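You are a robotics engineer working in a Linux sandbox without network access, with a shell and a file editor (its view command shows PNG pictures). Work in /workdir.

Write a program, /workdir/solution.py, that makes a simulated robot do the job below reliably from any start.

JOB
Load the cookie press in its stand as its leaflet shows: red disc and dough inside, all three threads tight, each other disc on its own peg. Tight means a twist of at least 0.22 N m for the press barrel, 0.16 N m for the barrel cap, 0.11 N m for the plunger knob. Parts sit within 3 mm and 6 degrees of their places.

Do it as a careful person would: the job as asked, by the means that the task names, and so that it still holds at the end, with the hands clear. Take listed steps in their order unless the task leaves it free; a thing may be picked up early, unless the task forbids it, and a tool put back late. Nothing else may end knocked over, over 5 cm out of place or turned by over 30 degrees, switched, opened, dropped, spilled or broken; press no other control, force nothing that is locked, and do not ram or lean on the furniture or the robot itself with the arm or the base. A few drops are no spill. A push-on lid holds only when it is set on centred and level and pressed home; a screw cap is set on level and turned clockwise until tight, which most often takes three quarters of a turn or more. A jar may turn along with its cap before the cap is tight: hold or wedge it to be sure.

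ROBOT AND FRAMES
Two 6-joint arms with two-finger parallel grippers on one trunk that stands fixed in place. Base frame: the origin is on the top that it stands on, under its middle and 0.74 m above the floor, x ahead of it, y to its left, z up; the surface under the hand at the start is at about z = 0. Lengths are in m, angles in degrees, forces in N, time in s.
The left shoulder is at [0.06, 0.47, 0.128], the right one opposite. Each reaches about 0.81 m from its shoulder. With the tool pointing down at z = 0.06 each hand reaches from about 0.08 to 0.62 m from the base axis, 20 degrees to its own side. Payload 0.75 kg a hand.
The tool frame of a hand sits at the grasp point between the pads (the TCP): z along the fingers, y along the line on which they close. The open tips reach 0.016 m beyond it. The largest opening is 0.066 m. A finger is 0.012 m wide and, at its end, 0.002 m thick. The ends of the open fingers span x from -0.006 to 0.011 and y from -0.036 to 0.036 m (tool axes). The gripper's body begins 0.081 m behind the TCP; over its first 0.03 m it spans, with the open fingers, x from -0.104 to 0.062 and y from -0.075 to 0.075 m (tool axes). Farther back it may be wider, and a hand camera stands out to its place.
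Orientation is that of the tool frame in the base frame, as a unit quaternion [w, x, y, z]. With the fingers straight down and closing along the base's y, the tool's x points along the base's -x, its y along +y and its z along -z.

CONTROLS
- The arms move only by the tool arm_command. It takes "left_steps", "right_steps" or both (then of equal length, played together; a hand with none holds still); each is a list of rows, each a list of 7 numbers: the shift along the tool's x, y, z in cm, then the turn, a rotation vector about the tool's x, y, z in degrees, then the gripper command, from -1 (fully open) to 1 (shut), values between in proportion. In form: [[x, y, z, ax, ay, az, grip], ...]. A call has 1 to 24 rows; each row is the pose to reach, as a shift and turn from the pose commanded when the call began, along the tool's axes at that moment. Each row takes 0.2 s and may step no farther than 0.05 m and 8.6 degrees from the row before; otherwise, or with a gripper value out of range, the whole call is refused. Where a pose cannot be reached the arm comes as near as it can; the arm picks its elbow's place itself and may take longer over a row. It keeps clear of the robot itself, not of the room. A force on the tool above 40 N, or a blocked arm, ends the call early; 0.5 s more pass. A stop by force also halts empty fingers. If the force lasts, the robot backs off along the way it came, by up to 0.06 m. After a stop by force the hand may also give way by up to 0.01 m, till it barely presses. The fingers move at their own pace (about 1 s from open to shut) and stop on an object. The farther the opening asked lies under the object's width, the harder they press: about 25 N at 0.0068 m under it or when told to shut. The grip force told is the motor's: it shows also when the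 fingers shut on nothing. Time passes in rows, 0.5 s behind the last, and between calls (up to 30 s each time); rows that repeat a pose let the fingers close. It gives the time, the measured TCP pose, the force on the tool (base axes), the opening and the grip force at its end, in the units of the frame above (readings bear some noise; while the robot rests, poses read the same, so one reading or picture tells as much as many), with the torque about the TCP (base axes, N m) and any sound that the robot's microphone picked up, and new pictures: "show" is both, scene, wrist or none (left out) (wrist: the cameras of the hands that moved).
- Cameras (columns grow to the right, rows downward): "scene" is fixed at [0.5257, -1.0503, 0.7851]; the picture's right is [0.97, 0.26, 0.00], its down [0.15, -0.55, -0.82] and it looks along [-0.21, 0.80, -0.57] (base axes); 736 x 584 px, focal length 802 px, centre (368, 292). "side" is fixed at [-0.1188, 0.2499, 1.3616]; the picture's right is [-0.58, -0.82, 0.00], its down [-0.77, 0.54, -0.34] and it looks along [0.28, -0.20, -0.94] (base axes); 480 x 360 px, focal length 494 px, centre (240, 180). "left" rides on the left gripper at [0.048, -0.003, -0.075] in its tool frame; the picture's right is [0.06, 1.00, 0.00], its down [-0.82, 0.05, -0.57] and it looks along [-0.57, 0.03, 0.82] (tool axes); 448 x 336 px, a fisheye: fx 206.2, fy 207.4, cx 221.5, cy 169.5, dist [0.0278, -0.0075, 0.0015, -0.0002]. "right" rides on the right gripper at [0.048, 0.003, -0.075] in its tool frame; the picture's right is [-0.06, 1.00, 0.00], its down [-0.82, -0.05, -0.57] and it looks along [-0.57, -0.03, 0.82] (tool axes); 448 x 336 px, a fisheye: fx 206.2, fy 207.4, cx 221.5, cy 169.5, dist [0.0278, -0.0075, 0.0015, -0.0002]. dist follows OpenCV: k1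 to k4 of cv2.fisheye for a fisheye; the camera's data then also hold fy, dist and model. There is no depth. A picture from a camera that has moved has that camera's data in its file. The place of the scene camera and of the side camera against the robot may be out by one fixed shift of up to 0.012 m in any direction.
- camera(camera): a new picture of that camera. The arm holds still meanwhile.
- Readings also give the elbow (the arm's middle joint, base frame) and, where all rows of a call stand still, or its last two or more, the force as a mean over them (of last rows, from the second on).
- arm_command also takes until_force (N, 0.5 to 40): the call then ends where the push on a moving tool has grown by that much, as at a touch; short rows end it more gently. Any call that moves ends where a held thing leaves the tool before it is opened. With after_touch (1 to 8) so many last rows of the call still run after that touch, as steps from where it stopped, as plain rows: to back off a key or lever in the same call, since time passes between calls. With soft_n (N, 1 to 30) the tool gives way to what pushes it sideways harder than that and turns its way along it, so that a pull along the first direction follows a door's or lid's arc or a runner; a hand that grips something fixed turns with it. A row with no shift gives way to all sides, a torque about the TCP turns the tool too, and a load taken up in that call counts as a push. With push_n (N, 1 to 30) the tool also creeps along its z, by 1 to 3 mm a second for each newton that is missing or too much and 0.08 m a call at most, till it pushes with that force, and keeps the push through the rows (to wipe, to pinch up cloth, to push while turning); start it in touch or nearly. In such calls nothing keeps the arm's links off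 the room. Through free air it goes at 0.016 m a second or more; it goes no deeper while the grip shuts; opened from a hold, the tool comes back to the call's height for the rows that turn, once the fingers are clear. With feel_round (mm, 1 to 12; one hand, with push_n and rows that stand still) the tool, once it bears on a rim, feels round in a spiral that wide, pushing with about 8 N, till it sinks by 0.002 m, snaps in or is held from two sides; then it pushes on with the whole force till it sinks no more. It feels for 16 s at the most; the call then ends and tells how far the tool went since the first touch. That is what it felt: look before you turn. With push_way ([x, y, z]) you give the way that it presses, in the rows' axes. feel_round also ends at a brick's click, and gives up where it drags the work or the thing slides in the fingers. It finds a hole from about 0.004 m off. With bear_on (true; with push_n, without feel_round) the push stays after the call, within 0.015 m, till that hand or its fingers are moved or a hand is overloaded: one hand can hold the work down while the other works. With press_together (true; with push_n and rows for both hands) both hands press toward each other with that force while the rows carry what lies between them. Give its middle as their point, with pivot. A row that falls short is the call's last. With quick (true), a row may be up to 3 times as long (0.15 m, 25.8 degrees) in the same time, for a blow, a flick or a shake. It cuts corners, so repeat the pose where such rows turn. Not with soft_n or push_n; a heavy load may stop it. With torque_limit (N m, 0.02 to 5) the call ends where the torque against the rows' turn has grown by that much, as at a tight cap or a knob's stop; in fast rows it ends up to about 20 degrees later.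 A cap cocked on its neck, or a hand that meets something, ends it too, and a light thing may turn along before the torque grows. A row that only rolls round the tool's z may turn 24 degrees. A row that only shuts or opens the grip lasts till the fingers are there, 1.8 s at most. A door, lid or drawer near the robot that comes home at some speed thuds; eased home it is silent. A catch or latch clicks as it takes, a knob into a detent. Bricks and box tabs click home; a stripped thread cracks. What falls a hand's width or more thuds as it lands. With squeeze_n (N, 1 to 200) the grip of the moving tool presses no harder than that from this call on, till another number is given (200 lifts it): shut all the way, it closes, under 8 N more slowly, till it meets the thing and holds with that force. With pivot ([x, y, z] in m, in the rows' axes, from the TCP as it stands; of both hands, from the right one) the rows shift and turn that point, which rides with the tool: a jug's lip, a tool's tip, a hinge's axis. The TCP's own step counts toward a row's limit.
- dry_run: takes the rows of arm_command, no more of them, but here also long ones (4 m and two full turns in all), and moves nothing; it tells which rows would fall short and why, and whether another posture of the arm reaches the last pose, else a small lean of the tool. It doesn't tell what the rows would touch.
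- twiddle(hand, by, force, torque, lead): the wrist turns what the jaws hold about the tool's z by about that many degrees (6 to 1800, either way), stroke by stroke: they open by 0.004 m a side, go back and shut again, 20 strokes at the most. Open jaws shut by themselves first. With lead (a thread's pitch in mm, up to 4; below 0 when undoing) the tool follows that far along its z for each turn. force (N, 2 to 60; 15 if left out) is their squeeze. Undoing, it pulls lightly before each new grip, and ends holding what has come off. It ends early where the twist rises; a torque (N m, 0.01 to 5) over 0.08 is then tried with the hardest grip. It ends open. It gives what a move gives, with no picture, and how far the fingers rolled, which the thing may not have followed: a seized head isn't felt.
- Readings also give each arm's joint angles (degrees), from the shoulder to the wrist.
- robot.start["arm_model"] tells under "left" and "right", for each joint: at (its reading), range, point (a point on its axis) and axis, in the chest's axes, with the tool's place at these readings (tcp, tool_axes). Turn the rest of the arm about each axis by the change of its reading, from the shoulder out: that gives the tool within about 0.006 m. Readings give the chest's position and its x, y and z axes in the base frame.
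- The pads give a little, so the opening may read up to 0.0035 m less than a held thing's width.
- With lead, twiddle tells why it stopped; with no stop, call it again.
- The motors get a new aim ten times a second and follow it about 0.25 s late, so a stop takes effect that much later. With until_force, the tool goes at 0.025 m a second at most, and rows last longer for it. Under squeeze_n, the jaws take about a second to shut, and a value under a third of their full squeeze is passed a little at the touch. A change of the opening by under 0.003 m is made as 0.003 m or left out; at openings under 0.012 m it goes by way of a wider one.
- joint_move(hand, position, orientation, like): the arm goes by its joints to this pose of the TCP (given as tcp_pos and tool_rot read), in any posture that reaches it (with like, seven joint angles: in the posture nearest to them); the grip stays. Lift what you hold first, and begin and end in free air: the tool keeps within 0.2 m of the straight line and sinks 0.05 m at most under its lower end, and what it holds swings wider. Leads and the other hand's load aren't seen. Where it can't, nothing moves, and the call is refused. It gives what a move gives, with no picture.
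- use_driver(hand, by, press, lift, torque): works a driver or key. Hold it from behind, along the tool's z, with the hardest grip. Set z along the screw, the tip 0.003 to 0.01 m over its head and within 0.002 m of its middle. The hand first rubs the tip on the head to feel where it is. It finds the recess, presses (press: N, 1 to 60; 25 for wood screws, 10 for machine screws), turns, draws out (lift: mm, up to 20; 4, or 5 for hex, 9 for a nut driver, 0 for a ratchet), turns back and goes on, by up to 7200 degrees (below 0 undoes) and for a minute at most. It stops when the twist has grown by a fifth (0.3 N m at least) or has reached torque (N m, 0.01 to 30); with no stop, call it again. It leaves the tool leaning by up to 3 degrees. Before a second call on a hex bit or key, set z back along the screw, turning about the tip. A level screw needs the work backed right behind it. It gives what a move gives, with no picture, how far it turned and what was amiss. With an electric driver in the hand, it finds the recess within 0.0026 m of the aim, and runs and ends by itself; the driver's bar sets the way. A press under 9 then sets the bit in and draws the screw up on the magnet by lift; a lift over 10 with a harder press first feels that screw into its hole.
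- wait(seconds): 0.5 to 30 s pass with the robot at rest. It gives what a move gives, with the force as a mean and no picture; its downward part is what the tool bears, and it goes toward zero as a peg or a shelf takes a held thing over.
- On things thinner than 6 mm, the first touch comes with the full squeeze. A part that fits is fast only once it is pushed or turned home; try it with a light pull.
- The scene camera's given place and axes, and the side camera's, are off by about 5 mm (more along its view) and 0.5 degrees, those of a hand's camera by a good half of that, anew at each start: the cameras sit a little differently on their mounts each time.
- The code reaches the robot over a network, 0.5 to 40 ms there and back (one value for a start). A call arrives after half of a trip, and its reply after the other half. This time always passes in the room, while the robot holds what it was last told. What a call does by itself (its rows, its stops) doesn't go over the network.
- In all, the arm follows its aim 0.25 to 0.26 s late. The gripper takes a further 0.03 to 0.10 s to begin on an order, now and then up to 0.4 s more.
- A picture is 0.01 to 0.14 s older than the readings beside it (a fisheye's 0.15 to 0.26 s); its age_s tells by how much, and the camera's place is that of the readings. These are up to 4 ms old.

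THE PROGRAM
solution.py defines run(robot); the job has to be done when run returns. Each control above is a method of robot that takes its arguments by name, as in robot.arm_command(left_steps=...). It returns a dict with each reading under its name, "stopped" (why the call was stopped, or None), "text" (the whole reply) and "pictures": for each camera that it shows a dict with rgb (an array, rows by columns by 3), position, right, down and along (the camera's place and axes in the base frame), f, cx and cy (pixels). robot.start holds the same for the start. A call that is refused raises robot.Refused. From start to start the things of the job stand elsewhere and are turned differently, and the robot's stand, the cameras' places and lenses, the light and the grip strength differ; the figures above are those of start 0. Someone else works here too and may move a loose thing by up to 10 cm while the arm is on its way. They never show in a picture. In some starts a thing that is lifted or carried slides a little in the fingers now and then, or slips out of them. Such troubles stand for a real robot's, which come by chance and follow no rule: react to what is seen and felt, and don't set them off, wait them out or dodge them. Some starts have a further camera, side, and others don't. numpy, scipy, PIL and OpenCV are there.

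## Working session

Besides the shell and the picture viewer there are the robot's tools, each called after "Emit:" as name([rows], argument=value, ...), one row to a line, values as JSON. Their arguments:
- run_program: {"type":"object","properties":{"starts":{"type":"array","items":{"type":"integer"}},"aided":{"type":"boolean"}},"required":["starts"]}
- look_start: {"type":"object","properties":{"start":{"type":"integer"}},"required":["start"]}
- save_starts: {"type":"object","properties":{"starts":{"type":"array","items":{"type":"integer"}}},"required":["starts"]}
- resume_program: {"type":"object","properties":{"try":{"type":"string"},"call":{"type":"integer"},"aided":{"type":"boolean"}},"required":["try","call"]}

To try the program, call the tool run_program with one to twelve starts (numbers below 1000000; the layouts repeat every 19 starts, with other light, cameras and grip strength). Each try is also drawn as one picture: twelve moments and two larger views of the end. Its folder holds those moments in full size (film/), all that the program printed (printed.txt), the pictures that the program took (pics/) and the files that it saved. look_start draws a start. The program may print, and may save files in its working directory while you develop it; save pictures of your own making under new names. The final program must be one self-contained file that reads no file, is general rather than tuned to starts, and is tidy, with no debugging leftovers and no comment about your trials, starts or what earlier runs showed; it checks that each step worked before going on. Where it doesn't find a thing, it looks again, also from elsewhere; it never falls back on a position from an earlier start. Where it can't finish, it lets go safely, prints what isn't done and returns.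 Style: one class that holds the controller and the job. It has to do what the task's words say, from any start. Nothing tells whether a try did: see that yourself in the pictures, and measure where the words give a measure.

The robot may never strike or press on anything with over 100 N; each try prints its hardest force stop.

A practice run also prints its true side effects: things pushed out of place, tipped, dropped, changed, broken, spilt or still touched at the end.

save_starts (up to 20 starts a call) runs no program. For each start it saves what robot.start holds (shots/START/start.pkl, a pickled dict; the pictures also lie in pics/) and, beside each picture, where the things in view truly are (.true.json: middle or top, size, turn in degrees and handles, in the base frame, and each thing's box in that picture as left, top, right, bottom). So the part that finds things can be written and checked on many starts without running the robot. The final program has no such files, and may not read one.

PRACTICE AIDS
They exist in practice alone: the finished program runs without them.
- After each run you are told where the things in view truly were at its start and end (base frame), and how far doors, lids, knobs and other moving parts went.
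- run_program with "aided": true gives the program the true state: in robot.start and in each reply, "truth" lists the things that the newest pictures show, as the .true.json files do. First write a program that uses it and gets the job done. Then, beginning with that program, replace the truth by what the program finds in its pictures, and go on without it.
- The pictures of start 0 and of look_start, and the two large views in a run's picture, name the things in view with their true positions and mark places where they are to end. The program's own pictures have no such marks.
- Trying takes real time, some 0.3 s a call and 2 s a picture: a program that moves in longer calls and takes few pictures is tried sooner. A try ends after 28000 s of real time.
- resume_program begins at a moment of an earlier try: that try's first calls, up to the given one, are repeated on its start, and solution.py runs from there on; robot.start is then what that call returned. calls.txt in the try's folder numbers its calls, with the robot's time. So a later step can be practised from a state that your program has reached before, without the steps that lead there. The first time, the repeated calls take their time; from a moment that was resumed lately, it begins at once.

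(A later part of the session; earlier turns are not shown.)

```bash
cd /workdir && cat src/c_motion.py
```

```text
class CookiePressLoader:
    """Drives both arms through the job."""

    def __init__(self, robot):
        self.robot = robot
        self.arms = [self.describe_arm(name, robot.start) for name in ("left", "right")]
        self.reply = None
        self.note(robot.start)
        self.stand = None
        self.leaflet = None
        self.places = {}
        self.placed = []
        self.tight = []
        self.turns = dict.fromkeys(THREADS, 0.0)
        self.lost = set()
        self.trays = []
        self.rails = np.zeros(2)
        self.barrel_end_known = False

    # ------------------------------------------------------------ kinematics
    # Joint angles here are true ones: the readings plus the offsets that calibration finds.

    @staticmethod
    def describe_arm(name, start):
        model = start["arm_model"][name]
        points = np.array(model["point"])
        upper = points[3] - points[1]
        side = np.sign(points[1][1])
        sign = np.where([1, 0, 0, 1, 0, 1], np.sign(model["axis"][0][2]), 1)
        return SimpleNamespace(
            name=name, side=side, sign=sign, shoulder=points[1] + np.round(start["chest position"], 3),
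            upper=length(upper), crank=np.arccos(upper[2] / length(upper)) - model["at"][1] * DEG,
            fore=length(points[5] - points[3]), hand=length(model["tcp"] - points[5]),
            limits=np.sort(np.array(model["range"])[JOINTS] * DEG * sign[:, None], axis=1),
            offsets=np.zeros(6), mount=np.zeros(6), calibrated=False, learnt_lag=np.zeros((2, 6)),
            read=None, aim=None, gap=OPENING, grip=-1.0, held=None, grasp=None, view=None)

    @staticmethod
    def chain(arm, q):
        """The elbow, the wrist and the tool's pose."""
        swing = turn_z(q[0])
        elbow = arm.shoulder + arm.upper * (swing @ turn_y(q[1] + arm.crank))[:, 2]
        fore = swing @ turn_y(q[1] + q[2])
        wrist = elbow + arm.fore * fore[:, 2]
        axes = fore @ turn_z(q[3]) @ turn_y(q[4]) @ turn_z(q[5])
        return elbow, wrist, pose(wrist + arm.hand * axes[:, 2], axes)

    def forward(self, arm, q):
        return self.chain(arm, q)[2]

    @staticmethod
    def reach(arm, bend=LEAST_BEND):
        return np.sqrt(arm.upper ** 2 + arm.fore ** 2 + 2 * arm.upper * arm.fore * np.cos(bend))

    @staticmethod
    def wrist_joints(arm, wrist):
        """The first three joint angles that put the wrist at a point within reach."""
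        way = wrist - arm.shoulder
        bend = np.arccos(np.clip((way @ way - arm.upper ** 2 - arm.fore ** 2) / (2 * arm.upper * arm.fore), -1, 1))
        lean = np.arctan2(length(way[:2]), way[2]) - np.arctan2(arm.fore * np.sin(bend), arm.upper + arm.fore * np.cos(bend))
        return np.array([heading(way), lean - arm.crank, bend + arm.crank])

    def solve(self, arm, tool, near=None, bend=LEAST_BEND):
        """Joint angles for a tool pose, in the posture nearest to `near`; None if there are none."""
        wrist = tool[:3, 3] - arm.hand * tool[:3, 2]
        if length(wrist - arm.shoulder) > self.reach(arm, bend) + 1e-9:
            return None
        first = self.wrist_joints(arm, wrist)
        rest = (turn_z(first[0]) @ turn_y(first[1] + first[2])).T @ tool[:3, :3]
        roll, pitch, spin = heading(rest[:, 2]), np.arccos(np.clip(rest[2, 2], -1, 1)), np.arctan2(rest[2, 1], -rest[2, 0])
        postures = [np.r_[first, roll, pitch, spin], np.r_[first, wrapped(roll + np.pi), -pitch, wrapped(spin + np.pi)]]
        near = np.zeros(6) if near is None else near
        q = min(postures, key=lambda each: abs(each[3] - near[3]))
        return q if (np.abs(q - arm.offsets - arm.limits.mean(1)) < np.ptp(arm.limits, axis=1) / 2 - 2 * DEG).all() else None

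    def lag(self, arm, q):
        """How far weight and friction leave each joint from its aim, after a falling and a rising move."""
        def height(q):
            elbow, wrist, tool = self.chain(arm, q)
            return 0.3 * elbow[2] + 0.2 * wrist[2] + 0.5 * tool[2, 3]

        levers = np.array([height(q) - height(q + 1e-4 * e) for e in np.eye(6)]) / 1e-4
        return BARE_LAG + LOAD_LAG * levers + arm.learnt_lag

    def joints(self, arm):
        return arm.read + arm.offsets

    def tool(self, arm):
        return self.forward(arm, self.joints(arm))

    def other(self, arm):
        return self.arms[arm is self.arms[0]]

    # ------------------------------------------------------------ talking to the robot

    def note(self, reply):
        """Take in a reply's readings; the tool's position sharpens the rounded joint angles."""
        self.reply = reply
        for arm in self.arms:
            q = np.array(reply[arm.name + "_joint angles"])[JOINTS] * DEG * arm.sign
            at = self.forward(arm, q)[:3, 3]
            slopes = np.stack([(self.forward(arm, q + 1e-5 * e)[:3, 3] - at) / 1e-5 for e in np.eye(6)], axis=1)
            arm.read = q + slopes.T @ np.linalg.solve(slopes @ slopes.T + 0.02 * np.eye(3), reply[arm.name + "_tcp_pos"] - at)
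            arm.gap = reply[arm.name + "_finger_gap"]
            if arm.aim is None:
                arm.aim = arm.read - self.lag(arm, arm.read).mean(0)
        for arm in self.arms:
            if arm.held and arm.gap < 0.6 * PARTS[arm.held].width:
                name, arm.held = arm.held, None
                self.lose(name)
                raise Trouble(f"the {name} part slipped from the fingers")
            if arm.held:
                self.places[arm.held] = self.tool(arm) @ arm.grasp

    def lose(self, name):
        """Note that a part has to be looked for, first on the table under its last place."""
        self.lost.add(name)
        self.places[name] = on_table(*self.places[name][:2, 3])

    def send(self, arm, aims, **options):
        """Play joint aims, in the readings' terms, as rows. Returns why they ended early, or None."""
        fine = [arm.aim]
        for q in aims:
            step = as_nudge(inverse(self.forward(arm, fine[-1])) @ self.forward(arm, q))
            fine.extend(np.linspace(fine[-1], q, 2 + int(max(length(step[:3]) / 0.04, length(step[3:]) / (7.5 * DEG))))[1:])
        for first in range(1, len(fine), 24):
            batch = fine[first:first + 24]
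            origin = inverse(self.forward(arm, arm.aim))
            steps = [as_nudge(origin @ self.forward(arm, q)) for q in batch]
            rows = [[*(100 * step[:3]).tolist(), *(step[3:] / DEG).tolist(), arm.grip] for step in steps]
            reply = self.robot.arm_command(**{arm.name + "_steps": rows}, **options)
            ended = reply["stopped"] or ("out of reach" if "out of reach" in reply["text"] else None)
            arm.aim = None if ended else batch[-1]
            self.note(reply)
            if ended:
                return ended
        return None

    def follow(self, arm, path, free=True, **options):
        """Move through true joint angles, aiming each joint ahead by its friction.

        In free air the friction is learnt from where the joints come to rest.
        """
        aims, aim, at, rising = [], arm.aim, arm.read, np.full(6, -1)
        for q in path:
            q = q - arm.offsets
            moves = np.abs(q - at) > np.array([0.025, 0.025, 0.04, 0.08, 0.06, 0.25]) * DEG
            rising = np.where(moves, q > at, rising)
            aim = np.where(moves, q - self.lag(arm, q)[rising, np.arange(6)], aim)
            at = np.where(moves, q, at)
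            aims.append(aim)
        ended = self.send(arm, aims + aims[-1:], **options)
        if free and ended:
            raise Trouble(f"the {arm.name} arm was stopped: {ended}")
        if free:
            joints = np.flatnonzero(rising >= 0)
            arm.learnt_lag[rising[joints], joints] += 0.8 * (arm.read - at)[joints]
            arm.learnt_lag = np.clip(arm.learnt_lag, -1.5 * DEG, 1.5 * DEG)
        return ended

    def straight(self, arm, q, goal, step=0.02):
        """Joint angles along a straight line of the tool from `q` to a pose; None if out of reach."""
        start = self.forward(arm, q)
        way = as_nudge(inverse(start) @ goal)
        count = int(np.ceil(max(length(way[:3]) / step, length(way[3:]) / (5 * DEG), 1)))
        path = [q]
        for k in range(1, count + 1):
            path.append(self.solve(arm, start @ nudge(way * k / count), path[-1], bend=0.5 * LEAST_BEND))
            if path[-1] is None or np.abs(path[-1] - path[-2]).max() > 25 * DEG:
                return None
        return path[1:]

    def glide(self, arm, goal, step=0.02, free=True):
        path = self.straight(arm, self.joints(arm), goal, step)
        if path is None:
            raise Trouble(f"the {arm.name} arm cannot reach {goal[:3, 3].round(3)}")
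        return self.follow(arm, path, free)

    def miss(self, arm, goal, point=(0, 0, 0)):
        """Where a point that rides with the tool is, against where it would be at the goal."""
        return apply(self.tool(arm), point) - apply(goal, point)

    def settle(self, arm, goal, within=0.0007, point=(0, 0, 0), back=0.012 * UP):
        """Bring a point of the tool to rest at its goal; its height counts less.

        Small corrections make the joints stick and jump, so each new try backs off and comes in again.
        """
        for attempt in range(6):
            path = [self.joints(arm)]
            if attempt or (self.miss(arm, goal) @ back < 0.5 * back @ back):
                path += self.straight(arm, path[0], shifted(goal, back)) or []
                path.append(path[-1])
            approach = self.straight(arm, path[-1], goal, 0.005)
            if approach is None:
                raise Trouble(f"the {arm.name} arm cannot reach {goal[:3, 3].round(3)}")
            self.follow(arm, path[1:] + approach)
            if length(self.miss(arm, goal, point) * (1, 1, 0.3)) < within * (1 + 0.15 * attempt):
                break

    def press(self, arm, depth):
        """Aim lower by `depth`, whatever the tool is touching."""
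        q = self.joints(arm)
        lower = self.solve(arm, shifted(self.tool(arm), -depth * UP), q, bend=0)
        self.send(arm, [arm.aim + (0 if lower is None else lower - q)] * 2)

    def sink(self, arm, goal, step=0.005):
        """Go down to a pose, and press on a little if the tool stays high. Returns how high it stays."""
        if self.miss(arm, goal)[2] > 0.004:
            self.glide(arm, goal, step, free=False)
        for _ in range(3):
            if 0.001 < self.miss(arm, goal)[2] < 0.008:
                self.press(arm, min(self.miss(arm, goal)[2], 0.002))
        return self.miss(arm, goal)[2]

    def swing(self, arm, q, splits=2):
        """Go to joint angles by the joints; this also tells exactly where the arm is aimed."""
        if q is None:
            raise Trouble(f"the {arm.name} arm's goal is out of its reach")
        arm.learnt_lag[:] = 0
        aim = q - arm.offsets - self.lag(arm, q)[(q > self.joints(arm)).astype(int), np.arange(6)]
        tool = self.forward(arm, aim)
        try:
            reply = self.robot.joint_move(
                hand=arm.name, position=tool[:3, 3].tolist(),
                orientation=np.roll(Rotation.from_matrix(tool[:3, :3]).as_quat(), 1).tolist(),
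                like=np.insert(aim * arm.sign / DEG, 2, 0).tolist())
        except self.robot.Refused:
            if splits:
                for stop in ((self.joints(arm) + q) / 2, q):
                    self.swing(arm, stop, splits - 1)
            else:
                self.follow(arm, [q])
            return
        arm.aim = None
        self.note(reply)
        if reply["stopped"] or np.abs(self.joints(arm) - q).max() > 20 * DEG:
            raise Trouble(f"the {arm.name} arm did not arrive: {reply['stopped']}")
        arm.aim = aim

    def set_fingers(self, arm, gap, squeeze=200):
        arm.grip = float(np.clip(1 - 2 * gap / OPENING, -1, 1))
        return self.send(arm, [arm.aim] * 4, squeeze_n=squeeze)

    # ------------------------------------------------------------ keeping clear

    def spheres(self, arm, q, gap=None):
        """Spheres that cover the arm, the hand and what it holds."""
        elbow, wrist, tool = self.chain(arm, q)
        finger = FINGER_SPHERES + (0, (arm.gap if gap is None else gap) / 2, 0, 0)
        local = [BODY_SPHERES, np.stack([finger, finger * (1, -1, 1, 1)], axis=1).reshape(-1, 4)]
        if arm.held:
            part = PARTS[arm.held]
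            heights = np.linspace(0.008, part.height - 0.008, 1 + int(part.height / 0.025))
            rim = circle(part.radius - 0.008, 0, None, count=8).points
            points = apply(arm.grasp, (rim + heights[:, None, None] * UP).reshape(-1, 3))
            local.append(np.c_[points, np.full(len(points), 0.009)])
        local = np.vstack(local)
        corner = arm.shoulder + arm.upper * (turn_z(q[0]) @ turn_y(q[1]))[:, 2]
        return np.vstack([np.r_[corner, 0.02], np.c_[np.linspace(elbow, wrist, 8)[:-1], np.full(7, 0.04)],
                          np.c_[apply(tool, local[:, :3]), local[:, 3]]])

    def clearance(self, arm, path, ignore=(), gap=None, landing=False):
        """For each posture of a path, the least distance of the arm from the room and the robot.

        When `landing`, the fingertips and what they hold may come down to the table or the stand.
        """
        own = np.array([self.spheres(arm, q, gap) for q in path])
        excused = 0.02 * landing * (own[..., 3] < 0.01)
        points, other = own[..., :3], self.other(arm)

        def from_box(frame, half, top):
            local = apply(inverse(frame), points)
            return length(np.maximum(np.abs(local) - (*half, top), 0))

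        def from_post(centre, radius, top):
            return np.hypot(np.maximum(length(points[..., :2] - centre[:2]) - radius, 0), np.maximum(points[..., 2] - top, 0))

        rooms = [points[..., 2] + excused, ROOM[0] - points[..., 0], ROOM[1] - np.abs(points[..., 1])]
        for each in self.arms:
            rooms += [from_post(each.shoulder, 0.105, 0.015), from_post(each.shoulder, 0.07, 0.15)]
        balls = MAST_SPHERES if "arm" in ignore else np.vstack([MAST_SPHERES, self.spheres(other, self.joints(other))])
        rooms.append((length(points[:, :, None] - balls[:, :3]) - balls[:, 3]).min(-1))
        ahead, aside, up = np.moveaxis(apply(inverse(on_table(0.42, 0) if self.leaflet is None else self.leaflet), points), -1, 0)
        before = (up * LEAFLET_DEPTH - ahead * LEAFLET_HEIGHT) / np.hypot(LEAFLET_DEPTH, LEAFLET_HEIGHT)
        beside = 0 if self.leaflet is None else np.maximum(np.abs(aside) - LEAFLET_HALF_WIDTH, 0)
        rooms.append(np.hypot(np.maximum(np.maximum(before, up - LEAFLET_HEIGHT), 0), beside))
        rooms.append(np.maximum(points[..., 1] - TABLE[0, 1] + 0.04, points[..., 2] - 0.16))
        if not self.places:
            rooms.append(points[..., 2] - 0.09)
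        if self.stand is not None and "stand" not in ignore:
            rooms.append(from_box(self.stand, STAND_HALF, STAND_TOP) + excused)
            rooms += [from_post(apply(self.stand, (*peg, 0)), BOSS_RADIUS, PEG_TOP)
                      for name, peg in PEGS.items() if name not in ignore]
        for name, frame in self.places.items():
            if name not in ignore and name != arm.held:
                part = PARTS[name]
                local = apply(inverse(frame), points)
                beyond = np.abs(local[..., 2] - part.height / 2) - part.height / 2
                rooms.append(np.hypot(np.maximum(length(local[..., :2]) - part.radius, 0), np.maximum(beyond, 0)))
        return (np.min(rooms, axis=0) - own[..., 3]).min(1)

    def raised(self, arm, q, rise, tuck=0.0):
        """A posture with the wrist higher by `rise`, and drawn in by `tuck` or as far as that needs."""
        way = self.chain(arm, q)[1] - arm.shoulder + rise * UP
        out = min(length(way[:2]) - tuck, np.sqrt(max(self.reach(arm) ** 2 - way[2] ** 2, 0)))
        first = self.wrist_joints(arm, arm.shoulder + turn_z(q[0]) @ (max(out, 0.15), 0, way[2]))
        pitch = q[4] + (q[1] + q[2] - first[1] - first[2]) * np.cos(q[3])
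        return np.r_[first, q[3], np.clip(pitch, *(arm.limits[4] + (6 * DEG, -6 * DEG))), q[5]]

    def travel(self, arm, goal, margin=0.025):
        """Go to a posture: up, across and down, as low as keeps clear of everything.

        Loose parts may have been moved, so a long way leads over the tallest of them.
        """
        if goal is None:
            raise Trouble(f"the {arm.name} arm's goal is out of its reach")
        start = self.joints(arm)
        first, last = (self.forward(arm, q)[:3, 3] for q in (start, goal))
        heights = first[2], last[2]
        tops = [frame[2, 3] + PARTS[name].height * frame[2, 2] + 0.03 * np.sin(tilt(frame)) + 0.015
                for name, frame in self.places.items() if name != arm.held and not self.on_stand(frame)]
        floor = max(tops, default=0) if length((last - first)[:2]) > 0.05 else 0
        ends = np.minimum(self.clearance(arm, [start, goal]) - 0.004, margin)
        best, route = -np.inf, None
        for tuck, level in [(t, z) for t in (0, 0.08) for z in (0.0, 0.09, 0.13, 0.17, 0.21, 0.25, 0.3, 0.35)]:
            up, down = ([self.raised(arm, q, max(level - z, 0) * share, tuck * share ** 2)
                         for share in np.linspace(0, 1, 2 + int((max(level - z, 0) + 2 * tuck) / 0.025))]
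                        for q, z in zip((start, goal), heights))
            across = np.linspace(up[-1], down[-1], 3 + int(length(up[-1] - down[-1]) / (4 * DEG)))
            travelled = np.array([self.forward(arm, q)[:3, 3] for q in across])
            wanted = np.minimum(np.minimum(ends[0] + 0.3 * length(travelled - first), ends[1] + 0.3 * length(travelled - last)), margin)
            lowest = min((self.spheres(arm, q) @ (0, 0, 1, -1)).min() for q in across)
            spare = min((self.clearance(arm, across) - wanted).min(), self.clearance(arm, up).min() - ends[0],
                        self.clearance(arm, down).min() - ends[1], 0.1 * (lowest - floor))
            if spare > best:
                best, route = spare, (up, down)
            if spare >= 0:
                break
        if best < -0.6 * margin:
            raise Trouble(f"the {arm.name} arm has no clear way")
        up, down = route
        if np.abs(up[-1] - start).max() > DEG:
            self.follow(arm, up[1:])
        parts = 1 + int(abs(down[-1][0] - up[-1][0]) / (60 * DEG))
        for q in np.linspace(up[-1], down[-1], parts + 1)[1:]:
            self.swing(arm, q)
        if np.abs(down[-1] - goal).max() > DEG:
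            self.follow(arm, down[-2::-1])

    def park(self, arm):
        """Draw an arm back to its own side of the table."""
        q = self.solve(arm, pose(arm.shoulder + (0.22, -0.06 * arm.side, 0.14), pointing(-15 * DEG * arm.side)))
        if np.abs(q - self.joints(arm)).max() > 5 * DEG:
            self.travel(arm, q)
```

```bash
cd /workdir && cat src/d_see.py src/d_see2.py
```

```text
    # ------------------------------------------------------------ seeing

    def look(self, arm):
        """A picture from a hand's camera, taken at rest."""
        self.note(self.robot.wait(seconds=0.5))
        picture = self.robot.camera(camera=arm.name)["pictures"][arm.name]
        axes = Rotation.from_matrix(np.c_[picture["right"], picture["down"], picture["along"]]).as_matrix()
        view = SimpleNamespace(
            arm=arm, read=arm.read, rgb=picture["rgb"], margin=3 if arm.calibrated else 9,
            seat=inverse(self.forward(arm, arm.read)) @ pose(picture["position"], axes),
            focal=np.array([picture["f"], picture["fy"]]), centre=np.array([picture["cx"], picture["cy"]]),
            lens=np.r_[picture["dist"][::-1], 1.0])
        view.pose = self.camera_pose(view, arm.offsets, arm.mount)
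        view.tool = self.tool(arm)
        view.free = open_pixels(view, view.tool, arm.gap)
        view.rgb = balanced(view.rgb, view.free)
        arm.view = view
        return view

    def camera_pose(self, view, offsets, mount):
        return self.forward(view.arm, view.read + offsets) @ view.seat @ nudge(mount)

    def viewpoint(self, arm, target, axes, distance, sight=(-0.27, 0, 0.96)):
        """A clear posture with these tool axes that has a point along `sight` from the camera, or None."""
        q = self.solve(arm, pose(target - axes @ (CAMERA + distance * np.array(sight)), axes))
        return q if q is not None and abs(q[4]) > 15 * DEG and self.clearance(arm, [q])[0] > 0.025 else None

    def overlook(self, arm, target, distances, pitches=(0, 15, 30, 45), yaw=None):
        """A picture of a point, taken past the fingers and past what they hold."""
        yaw = self.bearing(arm, target) if yaw is None else yaw
        sights = [(-0.1, 0.56, 0.82), (-0.1, -0.56, 0.82)] if arm.held else [(-0.27, 0, 0.96)]
        for aside, pitch, distance, sight in product((0, 30, -30, 60, -60), pitches, distances, sights):
            q = self.viewpoint(arm, target, pointing(yaw + aside * DEG, pitch * DEG), distance, sight)
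            if q is not None:
                self.travel(arm, q)
                arm.view = self.without(self.look(arm), [arm.held] if arm.held else [])
                return arm.view
        raise Trouble(f"the {arm.name} camera has no view of {target.round(2)}")

    def without(self, view, names):
        for name in names:
            view = hide(view, apply(self.places[name], hull_points(name)))
        return view

    def bearing(self, arm, point):
        return heading(point[:2] - arm.shoulder[:2])

    def sight_stand(self, view, guess=None):
        """The stand's pose as one picture shows it, or None."""
        if guess is None:
            guess = stand_guess(view)
            guesses, reaches = [guess, guess @ on_table(0, 0, np.pi)], (14, 10, 6, 4, 2.5, 2.5)
        else:
            guesses, reaches = [guess], (10, 6, 4, 2.5, 2.5)
        fits = [fit([view], stand_shape, each, [0.02] * 3 + [0.08] * 3, reaches) for each in guesses]
        best = max(fits, key=lambda each: each.support)
        return best if best.support > 85 and best.share > 0.72 else None

    def adjust(self, sightings):
        """Fit joint offsets, camera mounts and the stand's place to its sightings; returns how far each is off."""
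        stand = self.stand
        spread = np.r_[np.tile(np.r_[np.array([1, 1, 1.5, 3, 3, 3]) * DEG, 0.002, 0.002, 0.003, [0.4 * DEG] * 3], 2), 1, 1, 1]

        def errors(x):
            frame = on_table(*x[24:26]) @ stand @ on_table(0, 0, x[26])
            rows = []
            for view, seen, weight in sightings:
                own = x[:12] if view.arm is self.arms[0] else x[12:24]
                measured = self.camera_pose(view, own[:6], own[6:]) @ seen
                error = weight @ np.r_[frame[:3, 3] - measured[:3, 3], as_nudge(frame @ inverse(measured))[3:]]
                rows.append(error / (1 + error @ error / 30) ** 0.25)
            return np.r_[np.concatenate(rows), x / spread]

        start = np.r_[np.concatenate([np.r_[arm.offsets, arm.mount] for arm in self.arms]), 0, 0, 0]
        result = least_squares(errors, start, x_scale=np.minimum(spread, 0.01), max_nfev=12)
        for arm, own in zip(self.arms, result.x[:24].reshape(2, 12)):
            arm.offsets, arm.mount = own[:6], own[6:]
        self.stand = on_table(*result.x[24:26]) @ stand @ on_table(0, 0, result.x[26])
        return np.array([length((self.camera_pose(view, view.arm.offsets, view.arm.mount) @ seen - self.stand)[:2, 3])
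                         for view, seen, _ in sightings])

    def record(self, view, sighting):
        """What `adjust` needs of a sighting: the stand in the camera's frame and the weight of that."""
        floor = np.diag([0.00015] * 3 + [0.05 * DEG] * 3) ** 2
        spread = np.linalg.inv(sighting.information + np.eye(6)) + floor
        return view, inverse(view.pose) @ sighting.pose, np.linalg.cholesky(np.linalg.inv(spread)).T

    def find_stand(self, arm):
        """Look over the table from one place after another till the stand shows whole."""
        targets = [np.array([x, y * arm.side, 0]) for x, y in ((0.27, 0), (0.25, 0.12), (0.35, 0), (0.17, 0), (0.3, -0.1), (0.3, 0.25))]
        if self.stand is not None:
            targets.insert(0, self.stand[:3, 3])
        for target in targets:
            for _ in range(2):
                postures = [self.viewpoint(arm, target, pointing(self.bearing(arm, target), pitch * DEG), distance)
                            for pitch in (0, 10, 20, 30) for distance in (0.3, 0.26, 0.34)]
                postures = [q for q in postures if q is not None]
                if not postures:
                    break
                self.travel(arm, postures[0])
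                view = self.look(arm)
                sighting = self.sight_stand(view)
                if sighting:
                    return view, sighting
                target = stand_guess(view)[:3, 3]
        raise Trouble("the stand is not to be seen")

    def show_stand(self, arm, sightings):
        """Show a hand's camera the stand from many sides; False if the stand has moved meanwhile."""
        for spin, pitch, lean in ((0, 10, 25), (60, 30, 10), (115, 5, 0), (60, 0, -15), (0, 40, 0), (0, -8, 0),
                                  (-60, 0, 15), (-115, 5, 0), (-60, 30, -10), (0, 10, -25)):
            target = apply(self.stand, STAND_TOP * UP)
            postures = [self.viewpoint(arm, target, turn_z(self.bearing(arm, target)) @ turn((lean * DEG, 0, 0))
                                       @ pointing(0, (pitch + more) * DEG) @ turn_z(spin * DEG), distance)
                        for more in (0, 8, 16, 24) for distance in (0.23, 0.26, 0.3)]
            postures = [q for q in postures if q is not None]
            if postures:
                self.travel(arm, postures[0])
                view = self.look(arm)
                sighting = self.sight_stand(view, self.stand) or self.sight_stand(view)
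                if sighting:
                    sightings.append(self.record(view, sighting))
                    if self.adjust(sightings).max() > 0.012:
                        return False
        return sum(view.arm is arm for view, _, _ in sightings) > 5

    def calibrate(self):
        """Learn how the readings are off. The first arm also looks last, to be sure that the stand kept still."""
        for _ in range(5):
            sightings = []
            for turn_number, arm in enumerate(self.arms + self.arms[:1]):
                self.park(self.other(arm))
                view, sighting = self.find_stand(arm)
                if not sightings:
                    self.stand = on_table(*sighting.pose[:2, 3], heading(sighting.pose[:, 0]))
                sightings.append(self.record(view, sighting))
                misfits = self.adjust(sightings)
                if turn_number == 2 and misfits[-1] < 0.002 and np.sort(misfits)[-3] < 0.002:
                    return
                if turn_number == 2 or not self.show_stand(arm, sightings):
                    break
                arm.calibrated = True
        raise Trouble("the arms could not be calibrated")

    # ------------------------------------------------------------ finding and measuring things

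    def survey(self, shift=0.0):
        """Look over the whole table and find the leaflet and every loose part."""
        views = []
        for arm in self.arms:
            self.park(self.other(arm))
            for x, y in ((0.56, 0), (0.5, 0.1), (0.5, 0.3), (0.3, 0.3), (0.3, 0.1), (0.1, 0.1)):
                with suppress(Trouble):
                    target = np.array([x + shift, (y + shift) * arm.side, 0])
                    views.append(self.overlook(arm, target, (0.32, 0.36), (0, 10, 20, 30, 40, 50)))
        if self.leaflet is None:
            guesses = likely_poses(views, leaflet_shape, pose(), np.arange(-14, 15, 2) * DEG, LEAFLET_AREA, 0.004)
            fits = [fit(views, leaflet_shape, guess, (0.01, 0.02, 1e-4, 1e-4, 1e-4, 0.05)) for _, guess in guesses]
            self.leaflet = max(fits, key=lambda each: each.support).pose
        loose = [name for name in PARTS if name not in self.placed and all(arm.held != name for arm in self.arms)]
        missing = [name for name in loose if not self.spot(views, name)]
        discs = [frame[:2, 3] for name, frame in self.places.items() if name != "dough" and self.on_tray(frame)]
        if len(discs) > 1:
            self.rails = np.linalg.svd(discs - np.mean(discs, axis=0))[2][0]
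        return missing

    def spot(self, views, name, bounds=TABLE):
        """Search pictures for a loose part and note its place; False if it isn't there."""
        across, up = np.meshgrid(np.linspace(-1, 1, 9), np.linspace(0, 1, 7))
        sheet = np.stack([up * LEAFLET_DEPTH, across * LEAFLET_HALF_WIDTH, up * LEAFLET_HEIGHT], axis=-1).reshape(-1, 3)
        views = [self.without(hide(view, apply(self.leaflet, sheet)), self.placed) for view in views]
        shape, best, place = part_shape(name), 0.65, None
        for rank, (rest, yaws) in enumerate(resting_poses(name)):
            for score, guess in likely_poses(views, shape, rest, yaws, bounds, count=8):
                centre = middle(name, guess)
                rim = circle(0.028, min(centre[2], 0.015), None, centre=centre[:2], count=12).points
                showing = [view for view in views if sample(view.free, project(view, rim)[None]).mean() > 0.8]
                fits = [fit([view], shape, guess, LOOSE, (4, 2.5, 2.5), pose(centre))
                        for view in sorted(showing, key=lambda view: length(view.pose[:3, 3] - centre))[:3]]
                if fits:
                    scatter = length(np.std([each.pose[:3, 3] for each in fits], axis=0))
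                    merit = np.mean([each.share for each in fits]) + 0.3 * score - 15 * scatter - 0.05 * rank
                    if merit > best:
                        best, place = merit, max(fits, key=lambda each: each.support).pose
        if place is None:
            return False
        if name == "barrel" and place[:3, 2] @ self.places.get(name, place)[:3, 2] < 0:
            place = place @ END_FOR_END
        self.places[name] = place
        self.lost.discard(name)
        return True

    def search(self, arm, name):
        """Find a part that isn't where it was: first near there, then all over the table."""
        with suppress(Trouble, KeyError):
            centre = middle(name, self.places[name]) * (1, 1, 0)
            views = [self.look(arm), self.overlook(arm, centre, (0.3, 0.26, 0.34))]
            if self.spot(views, name, centre[:2] + [[-0.16], [0.16]]):
                return
        if all(name in self.survey(shift) for shift in (0.0, 0.05, -0.05)):
            raise Trouble(f"the {name} part is not to be seen")

    def fit_part(self, view, name, doubt):
        fits = [fit([view], part_shape(name), self.places[name], doubt, reaches) for reaches in ((5, 2.5, 2.5), (14, 8, 4, 2.5, 2.5))]
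        return max(fits, key=lambda each: each.support)

    def sight(self, view, name, doubt):
        """A part's pose as a picture shows it, or None if it isn't near its place."""
        seen = self.fit_part(view, name, doubt)
        return seen.pose if shows(name, seen) else None

    def sight_held(self, arm):
        """Measure how the held part sits between the pads, where it may have slid or turned."""
        view = self.look(arm)
        shape = held_dough_shape(arm.grasp[1, :3], arm.gap) if arm.held == "dough" else part_shape(arm.held)
        pads, grasp = view.tool @ pose(PAD), pose(-PAD) @ arm.grasp
        fits = [fit([view], shape, pads @ grasp, GRIPPED, (6, 3, 2.5), pads)]
        if fits[0].share < 0.85:
            slides = 0.005 * np.array([(0, 0, 0), (1, 0, 0), (-1, 0, 0), (0, 0, 1), (0, 0, -1), (0, 0, 2)])
            fits += [fit([view], shape, pads @ pose(slide, turn_y(angle * DEG)) @ grasp, GRIPPED, (8, 4, 2.5), pads)
                     for slide, angle in product(slides, (0, -12, 12, -24, 24))]
        changes = [as_nudge(inverse(pads) @ each.pose @ inverse(grasp)) for each in fits]
        best = fits[np.argmax([each.share - 8 * length(x[:3]) - 0.25 * length(x[3:]) for each, x in zip(fits, changes)])]
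        if shows(arm.held, best):
            arm.grasp, self.places[arm.held] = inverse(view.tool) @ best.pose, best.pose

    def sight_rod(self, arm):
        """Measure the plunger's rod across the line of sight of the last picture, and return its place."""
        view, frame = self.without(arm.view, [arm.held]), self.places["plunger"]
        pivot = on_table(*frame[:2, 3], heading(frame[:3, 3] - view.pose[:3, 3]))
        seen = fit([view], rod_shape, frame, (1e-4, 0.003, 1e-4, 1e-4, 1e-4, 1e-4), (9, 5, 2.5, 2.5), pivot)
        if seen.support > 3:
            self.places["plunger"] = seen.pose
        return self.places["plunger"][:3, 3].copy()

    def fit_stand(self, view):
        level = on_table(*self.stand[:2, 3], heading(self.stand[:, 0]))
        return fit([self.without(view, self.placed)], stand_shape, level, (0.01, 0.01, 0.001, 0.003, 0.003, 0.05))

    def stand_has_moved(self, arm):
        """Whether the last picture, taken past a held part, shows that the stand isn't at its place."""
        seen = self.fit_stand(self.without(arm.view, [arm.held]))
        return seen.visible > 20 and (seen.share < 0.4 or length((seen.pose - self.stand)[:2, 3]) > 0.008)

    def track_stand(self, view):
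        """Update the place of the stand and of all that is on it; False if it isn't near its place."""
        seen = self.fit_stand(view)
        if seen.share < 0.65 or seen.support < 15:
            return False
        self.move_stand(seen.pose)
        return True

    def move_stand(self, frame):
        stand = on_table(*frame[:2, 3], heading(frame[:, 0]), frame[2, 3])
        for name in self.placed:
            self.places[name] = stand @ inverse(self.stand) @ self.places[name]
        self.stand = stand

    def search_stand(self, arm):
        """Look from farther off for a stand that has been moved, with all that is on it."""
        before = self.stand
        for shift in 0.08 * np.array([(0, 0, 0), (1, 0, 0), (-1, 0, 0), (0, 1, 0), (0, -1, 0)]):
            with suppress(Trouble):
                view = self.overlook(arm, before[:3, 3] + shift, (0.33, 0.3, 0.27), (0, 10, 20, 30, 40))
                guess, best, found = stand_guess(view), 0.65, before
                for each in (guess, guess @ on_table(0, 0, np.pi)):
                    self.move_stand(each)
                    seen = self.fit_stand(view)
                    merit = seen.share + 0.05 * each[:3, 0] @ before[:3, 0]
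                    if seen.support > 35 and merit > best:
                        best, found = merit, seen.pose
                self.move_stand(found)
                if found is not before:
                    return
        raise Trouble("the stand is not to be seen")

    def view_stand(self, arm, point, pitches, yaw=None):
        """A close picture of a point of the stand's frame, wherever the stand may have got to."""
        for distance in (0.17, 0.2, 0.23):
            view = self.overlook(arm, apply(self.stand, point), distance + np.array([0, 0.03, 0.07, 0.11]), pitches, yaw)
            if self.track_stand(view):
                return view
            self.search_stand(arm)
        raise Trouble("the stand does not keep its place")

    def sight_placed(self, view, name):
        """Measure a part that is in the stand, and return the middle of its top."""
        seen = self.sight(view, name, SEATED)
        if seen is None:
            raise Trouble(f"the {name} part is not in its place")
        self.places[name][:2, 3] = apply(seen, PARTS[name].height * UP)[:2]
        return self.places[name][:2, 3].copy()

    def is_seated(self, arm, name):
        """Look whether a part sits in its place, in doubt from a second side. If it lies near it instead, that is noted."""
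        part = PARTS[name]
        seat = THREADS[name].seat if name in self.tight else part.seat
        point = np.array([*PEGS.get(name, (WELL_X, 0)), seat + part.height / 2])
        for aside in (0, 50 * DEG * arm.side):
            view = self.view_stand(arm, point, (30, 15, 45, 0), self.bearing(arm, apply(self.stand, point)) + aside)
            self.places[name] = self.home(name, seat)
            if self.shows_seated(view, name):
                return True
        return False

    def shows_seated(self, view, name):
        frame = self.places[name]
        if name in ("red", "dough"):
            disc = np.median(tint(view, "red", self.home("red", PARTS["dough"].seat), 0.019))
            if name == "red":
                return disc > 0.6 and (tint(view, "red", self.home("red", PARTS["red"].rim), 0.03) > 0.8).mean() < 0.2
            return disc < 0.16 and np.median(tint(view, "wood", shifted(frame, PARTS[name].height * UP), 0.01)) > 0.15
        upright, cocked = (self.fit_part(view, name, doubt) for doubt in (UPRIGHT, COCKED))
        seen = upright if upright.support > 0.85 * cocked.support else cocked
        if not shows(name, seen):
            return False
        error = (seen.pose - frame)[:3, 3]
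        if length(error[:2]) < 0.0035 and abs(error[2]) < 0.0045 and tilt(seen.pose) < 5 * DEG:
            return True
        self.places[name] = seen.pose
        return False
```

```bash
cd /workdir && cat src/e_hands.py src/e_hands2.py
```

```text
    # ------------------------------------------------------------ choosing grasps

    def stance(self, arm, frame, grasp, rise, ignore, gap=OPENING):
        """The best tool pose for holding a part at `frame`, with a free way up by `rise`, and its cost.

        On the drainer, fingers that close along its rails would land on them.
        """
        rails = self.rails * (abs(frame[2, 3] - DRAINER_TOP) < 0.003)
        best = SimpleNamespace(cost=np.inf)
        for spin in np.arange(0, 360, 15) * DEG:
            tool = frame @ on_table(0, 0, spin) @ inverse(grasp)
            path = [self.solve(arm, shifted(tool, z * UP)) for z in (0, rise / 2, rise)]
            if abs(tool[2, 1]) > 0.2 or any(q is None for q in path):
                continue
            q = np.array(path)
            cost = (0.8 * np.abs(q[:, 3]).max() + 0.25 * np.abs(q[:, 5]).max() + 6 * max(abs(rails @ tool[:2, 1]) - 0.55, 0)
                    + 6 * max(25 * DEG - np.abs(q[:, 4]).min(), 0) + 2 * max(30 * DEG - q[:, 2].min(), 0))
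            if cost < best.cost and np.ptp(q, axis=0).max() < 50 * DEG:
                room = self.clearance(arm, path, ignore, gap, landing=True).min()
                cost += 150 * max(0.015 - room, 0) if room > 0.001 else np.inf
                if cost < best.cost:
                    best = SimpleNamespace(cost=cost, tool=tool, spin=spin, q=path[0], room=room)
        return best

    def home(self, name, z):
        """A part's upright pose over its place, with its foot at the height `z`."""
        receiver = PARTS[name].receiver
        if receiver == "stand":
            return self.stand @ on_table(*PEGS.get(name, (WELL_X, 0)), z=z)
        return on_table(*self.places[receiver][:2, 3], z=z + self.stand[2, 3])

    @staticmethod
    def clear_height(name):
        """The height at which a part's foot is well clear of all that it goes into or over."""
        return PARTS["knob" if name == "cap" else name].rim + 0.025

    def home_stance(self, arm, name, grasp, ignore=()):
        part = PARTS[name]
        rise = self.clear_height(name) - part.release
        beneath = [name] if name in PEGS else [name, *self.placed]
        return self.stance(arm, self.home(name, part.release), grasp, rise, [*beneath, *ignore], part.opening)

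    def choose_grasp(self, name, frame, homeward=True):
        """The arm and grasp that best take a part from `frame` and, if `homeward`, bring it to its place."""
        part = PARTS[name]
        leans = {"barrel": (75, 65, -75), "knob": (30, 20, 40)}.get(name, (0, 15, 30, 45, -20, 58))
        frames = [frame, frame @ END_FOR_END] if name == "barrel" and not self.barrel_end_known else [frame]
        ignore = [name, "arm", *self.placed] if self.on_stand(frame) else [name, "arm"]
        best = SimpleNamespace(cost=np.inf)
        for arm, (rank, lean), frame in product(self.arms, enumerate(leans), frames):
            grasp = grasp_frame(part.grip, lean * DEG)
            pick = self.stance(arm, frame, grasp, self.headroom(name, frame) + 0.035, ignore)
            cost = 0.4 * rank + pick.cost
            if cost < best.cost and homeward:
                cost += self.home_stance(arm, name, grasp, ["arm"]).cost
            if cost < best.cost:
                best = SimpleNamespace(cost=cost, arm=arm, grasp=grasp, frame=frame, tool=pick.tool)
        return best

    @staticmethod
    def on_tray(frame):
        return bool(0.002 < frame[2, 3] < 0.016)

    def on_stand(self, frame):
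        return (np.abs(apply(inverse(self.stand), frame[:3, 3])[:2]) < STAND_HALF).all()

    @staticmethod
    def headroom(name, frame):
        """How far over its grasp the fingertips are clear of a part."""
        part = PARTS[name]
        return (part.radius if tilt(frame) > 45 * DEG else part.height - part.grip) + 0.012

    # ------------------------------------------------------------ taking and putting

    def close_in(self, arm, name, tool, heights, doubt=LOOSE):
        """Come down toward a grasp, following the part by eye. Returns the tool's pose for the grasp, or None."""
        for height in heights:
            for _ in range(4):
                self.settle(arm, shifted(tool, height * UP), 0.0015)
                seen = self.sight(self.look(arm), name, doubt)
                if seen is None:
                    return None
                corrected = seen @ inverse(self.places[name]) @ tool
                moved, tool, self.places[name] = length((corrected - tool)[:3, 3]), corrected, seen
                if moved < 0.004:
                    break
        return tool

    def take(self, name):
        """Pick a part up, if possible in a grasp that can bring it to its place. Returns the arm."""
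        for _ in range(5):
            plan = self.choose_grasp(name, self.places[name])
            if np.isinf(plan.cost):
                plan = self.choose_grasp(name, self.places[name], homeward=False)
            if np.isinf(plan.cost):
                raise Trouble(f"no hand can get at the {name} part")
            arm, self.places[name] = plan.arm, plan.frame
            low = self.headroom(name, plan.frame)
            self.park(self.other(arm))
            self.set_fingers(arm, OPENING)
            self.travel(arm, self.solve(arm, shifted(plan.tool, (low + 0.035) * UP)))
            tool = self.close_in(arm, name, plan.tool, (low + 0.035, low))
            if tool is not None and self.grasp(arm, name, tool, low):
                return arm
            self.search(arm, name)
        raise Trouble(f"the {name} part could not be picked up")

    def grasp(self, arm, name, tool, low):
        """Go down round a part, shut the fingers and lift; False if they don't hold it."""
        part = PARTS[name]
        self.settle(arm, shifted(tool, low * UP))
        if self.sink(arm, tool) < 0.004:
            self.set_fingers(arm, 0, DOUGH_SQUEEZE if name == "dough" else 200)
            if abs(arm.gap - part.width + 0.001) < 0.004:
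                arm.held, arm.grasp = name, inverse(self.tool(arm)) @ self.places[name]
                arm.grasp[1, 3] -= apply(arm.grasp, part.grip * UP)[1]
                self.trays += [self.places[name][:3, 3]] * self.on_tray(self.places[name])
            else:
                self.set_fingers(arm, OPENING)
        self.glide(arm, shifted(tool, (low + 0.035) * UP), 0.01, free=False)
        return arm.held is not None

    def release(self, arm):
        name, arm.held = arm.held, None
        self.set_fingers(arm, PARTS[name].opening)
        self.lift(arm, self.headroom(name, self.places[name]) + (0.045 if name == "cap" else 0.015))

    def free_spots(self, name):
        """Points of the table with room for a part, the nearest to the well first."""
        spots = table_grid(0.03, 0, np.array([[0.1, -0.3], [0.52, 0.4]])).reshape(-1, 3)
        rooms = [length(np.maximum(np.abs(apply(inverse(self.stand), spots)[:, :2]) - STAND_HALF, 0)),
                 -apply(inverse(self.leaflet), spots)[:, 0], length(spots) - 0.06]
        rooms += [length((spots - arm.shoulder)[:, :2]) - 0.12 for arm in self.arms]
        trays = self.trays + [frame[:3, 3] for frame in self.places.values() if self.on_tray(frame)]
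        rooms += [length((spots - tray)[:, :2]) - 0.06 for tray in trays]
        rooms += [length((spots - middle(other, frame))[:, :2]) - self.extent(other)
                  for other, frame in self.places.items() if other != name]
        spots = spots[np.min(rooms, axis=0) > self.extent(name) + 0.025]
        return spots[np.argsort(length(spots - self.home("ring", 0)[:3, 3]))]

    @staticmethod
    def extent(name):
        part = PARTS[name]
        return np.hypot(part.radius, part.height / 2) if name == "barrel" else part.radius

    def set_down(self, arm):
        """Put the held part on a free spot of the table from which a hand can bring it to its place."""
        name, arm.held = arm.held, None
        rest, yaws = (resting_poses(name)[0][0], np.arange(0, 360, 45) * DEG) if name == "barrel" else (pose(), (0,))
        rise, best, tool = self.headroom(name, rest) + 0.035, np.inf, None
        for rank, spot in enumerate(self.free_spots(name)[::2]):
            for yaw in yaws:
                frame = on_table(*spot[:2], yaw) @ rest
                stance = self.stance(arm, frame, arm.grasp, rise, [name, "arm"])
                if stance.cost < best and (cost := stance.cost + min(self.choose_grasp(name, frame).cost, 50)) < best:
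                    best, tool = cost, stance.tool
            if best < 2 + 0.3 * rank:
                break
        arm.held = name
        if tool is None:
            raise Trouble(f"there is no room to put the {name} part down")
        self.travel(arm, self.solve(arm, shifted(tool, rise * UP)))
        self.settle(arm, shifted(tool, 0.01 * UP), 0.003)
        self.sink(arm, shifted(tool, -0.001 * UP), 0.003)
        self.release(arm)
        self.places[name] = tool @ arm.grasp

    def lift(self, arm, rise):
        q = self.joints(arm)
        path = self.straight(arm, q, shifted(self.tool(arm), rise * UP), 0.01)
        self.follow(arm, path or [self.raised(arm, q, z) for z in np.linspace(0, rise, 6)[1:]], free=False)

    def carrying(self, arm, frame, yaw):
        """The tool's pose that has the held part upright at `frame`, with the hand's heading `yaw`."""
        tool = pose(frame[:3, 3]) @ inverse(arm.grasp)
        return about(frame[:3, 3], (yaw + np.pi / 2 - heading(tool[:3, 1])) * UP) @ tool

    def ease(self, arm, tool, depth):
        """Enter a close fit edge first: dip one edge past the rim, slide till it bears, and come upright.

        `tool` has the held part upright with its foot at the rim.
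        """
        part, foot = PARTS[arm.held], apply(tool, arm.grasp[:3, 3])
        outward = -1 if arm.held == "cap" else 1
        dip = min(depth, 0.006)
        keys = np.array([(8 * DEG, -0.003, 0.004), (8 * DEG, -0.003, -0.7 * dip), (8 * DEG, 0.0015, -dip),
                         (0, 0.0015, -dip), (0, 0.0005, -depth)])
        keys = np.vstack([keys[:1]] + [np.linspace(a, b, 5)[1:] for a, b in zip(keys, keys[1:])])
        options = []
        for way in np.cross(tool[:3, 1], UP) * [[1], [-1]]:
            poses = [shifted(about(foot + part.radius * way, angle * np.cross(UP, way)) @ tool, outward * slide * way + z * UP)
                     for angle, slide, z in keys]
            path = [self.solve(arm, each, self.joints(arm), bend=0.5 * LEAST_BEND) for each in poses]
            if all(q is not None for q in path):
                room = self.clearance(arm, path[8:9], [arm.held, *self.placed], landing=True)[0]
                options.append((min(room, 0.02) + 0.01 * path[0][2], poses[0], path))
        if not options:
            return self.glide(arm, shifted(tool, -depth * UP), 0.002, free=False)
        _, first, path = max(options, key=lambda option: option[0])
        self.settle(arm, first, 0.001, point=arm.grasp[:3, 3])
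        return self.follow(arm, path[1:], free=False)

    def enter(self, arm, yaw, offset, rim, floor, eased):
        """Lower the held part from over `rim` toward `floor`. Returns the height at which its foot then shows."""
        name = arm.held
        self.settle(arm, self.carrying(arm, self.home(name, rim + 0.012), yaw), 0.004)
        self.sight_held(arm)
        if self.stand_has_moved(arm):
            return np.inf
        if name == "knob":
            self.sight_rod(arm)
        tool = shifted(self.carrying(arm, self.home(name, rim), yaw), offset)
        if eased:
            self.ease(arm, tool, rim - floor)
        else:
            self.settle(arm, shifted(tool, 0.005 * UP), point=arm.grasp[:3, 3])
        self.sink(arm, shifted(tool, (floor - rim) * UP), 0.002)
        self.sight_held(arm)
        return self.places[name][2, 3] - self.stand[2, 3]

    def barrel_has_caught(self, arm):
        """Only one end of the barrel is caught by the ring's thread; the other hand's camera sees how deep it is."""
        watcher = self.other(arm)
        view = self.view_stand(watcher, np.array([WELL_X, 0, 0.06]), (30, 15, 45, 0))
        self.park(watcher)
        past = hide(view, apply(shifted(self.places["barrel"], 0.012 * UP), hull_points("barrel")))
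        if length(self.sight_placed(past, "ring") - self.places["barrel"][:2, 3]) > 0.008:
            raise Trouble("the barrel is not in the ring")
        seats = PARTS["barrel"].seat, THREADS["barrel"].seat
        fits = [fit([view], part_shape("barrel"), self.home("barrel", z), (4e-4, 4e-4, 0.004, 0.03, 0.03, 1e-4), (2.5, 2.5)) for z in seats]
        return max(fits, key=lambda each: each.support).pose[2, 3] - self.stand[2, 3] > np.mean(seats)

    def knob_has_caught(self, arm):
        """Raised and moved from side to side, a knob that has caught its thread takes the rod along."""
        tool, rod = self.tool(arm), []
        for aside in (0, 0.004, -0.004, 0):
            self.glide(arm, shifted(tool, 0.016 * UP + aside * tool[:3, 1]), 0.004, free=False)
            if aside:
                self.look(arm)
                rod.append(self.sight_rod(arm))
        caught = length(rod[0] - rod[1]) > 0.0012
        if caught:
            self.places["plunger"][:3, 3] = np.mean(rod, axis=0)
            self.sink(arm, tool, 0.004)
        return caught

    def insert(self, arm):
        """Bring the held part to its place and let it go."""
        name, yaw = arm.held, None
        part = PARTS[name]
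        floor = THREADS[name].seat - 0.003 if name == "barrel" else max(part.release - 0.001, part.rim - 0.012)
        step = 0.0012 if name == "knob" else 0.0015
        for ahead, aside in ((0, 0), (0, 0), (1, 0), (-1, 0), (0, 1), (0, -1), (2, 0), (-2, 0), (1, 1), (-1, -1), (1, -1), (-1, 1)):
            if yaw is None:
                self.sight_held(arm)
                yaw = self.aim_at_home(arm)
                above = self.carrying(arm, self.home(name, self.clear_height(name)), yaw)
                self.travel(arm, self.solve(arm, above, bend=0.5 * LEAST_BEND))
            offset = turn_z(yaw) @ (ahead, aside, 0) * step
            foot = self.enter(arm, yaw, offset, ROD_ENTRY, ROD_ENTRY - 0.016, False) if name == "cap" else 0
            if foot < ROD_ENTRY - 0.012:
                foot = self.enter(arm, yaw, offset, part.rim, floor, name in ("ring", "barrel", "plunger", "cap"))
            if foot < max(part.release + 0.0035, (part.rim + floor) / 2) and (name != "knob" or self.knob_has_caught(arm)):
                break
            self.lift(arm, self.clear_height(name) - self.places[name][2, 3])
            if np.isinf(foot) or name != "knob":
                yaw = None
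        else:
            raise Trouble(f"the {name} part does not go into its place")
        if name == "barrel" and not self.barrel_has_caught(arm):
            self.lift(arm, 0.04)
            arm.grasp, self.barrel_end_known = arm.grasp @ END_FOR_END, True
            raise Trouble("the barrel's thread did not catch, so its other end goes down")
        self.sink(arm, shifted(self.tool(arm), min(self.home(name, part.release)[2, 3] - self.places[name][2, 3], 0) * UP))
        self.release(arm)

    def aim_at_home(self, arm):
        """Measure what is to receive the held part, and return the heading that the hand is to have there."""
        name = arm.held
        part = PARTS[name]
        stance = self.home_stance(arm, name, arm.grasp)
        if not np.isinf(stance.cost):
            point = np.array([*PEGS.get(name, (WELL_X, 0)), min(part.rim, 0.12)])
            view = self.view_stand(arm, point, (0, 15, 30, 45), heading(stance.tool[:3, 1]) - np.pi / 2)
            if name == "knob":
                self.places["plunger"][:2, 3] = self.sight_placed(view, "cap")
                self.sight_rod(arm)
            elif part.receiver != "stand":
                self.sight_placed(view, part.receiver)
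            stance = self.home_stance(arm, name, arm.grasp)
        if np.isinf(stance.cost):
            raise Trouble(f"the {arm.name} hand cannot bring the {name} part to its place")
        return heading(stance.tool[:3, 1]) - np.pi / 2
```

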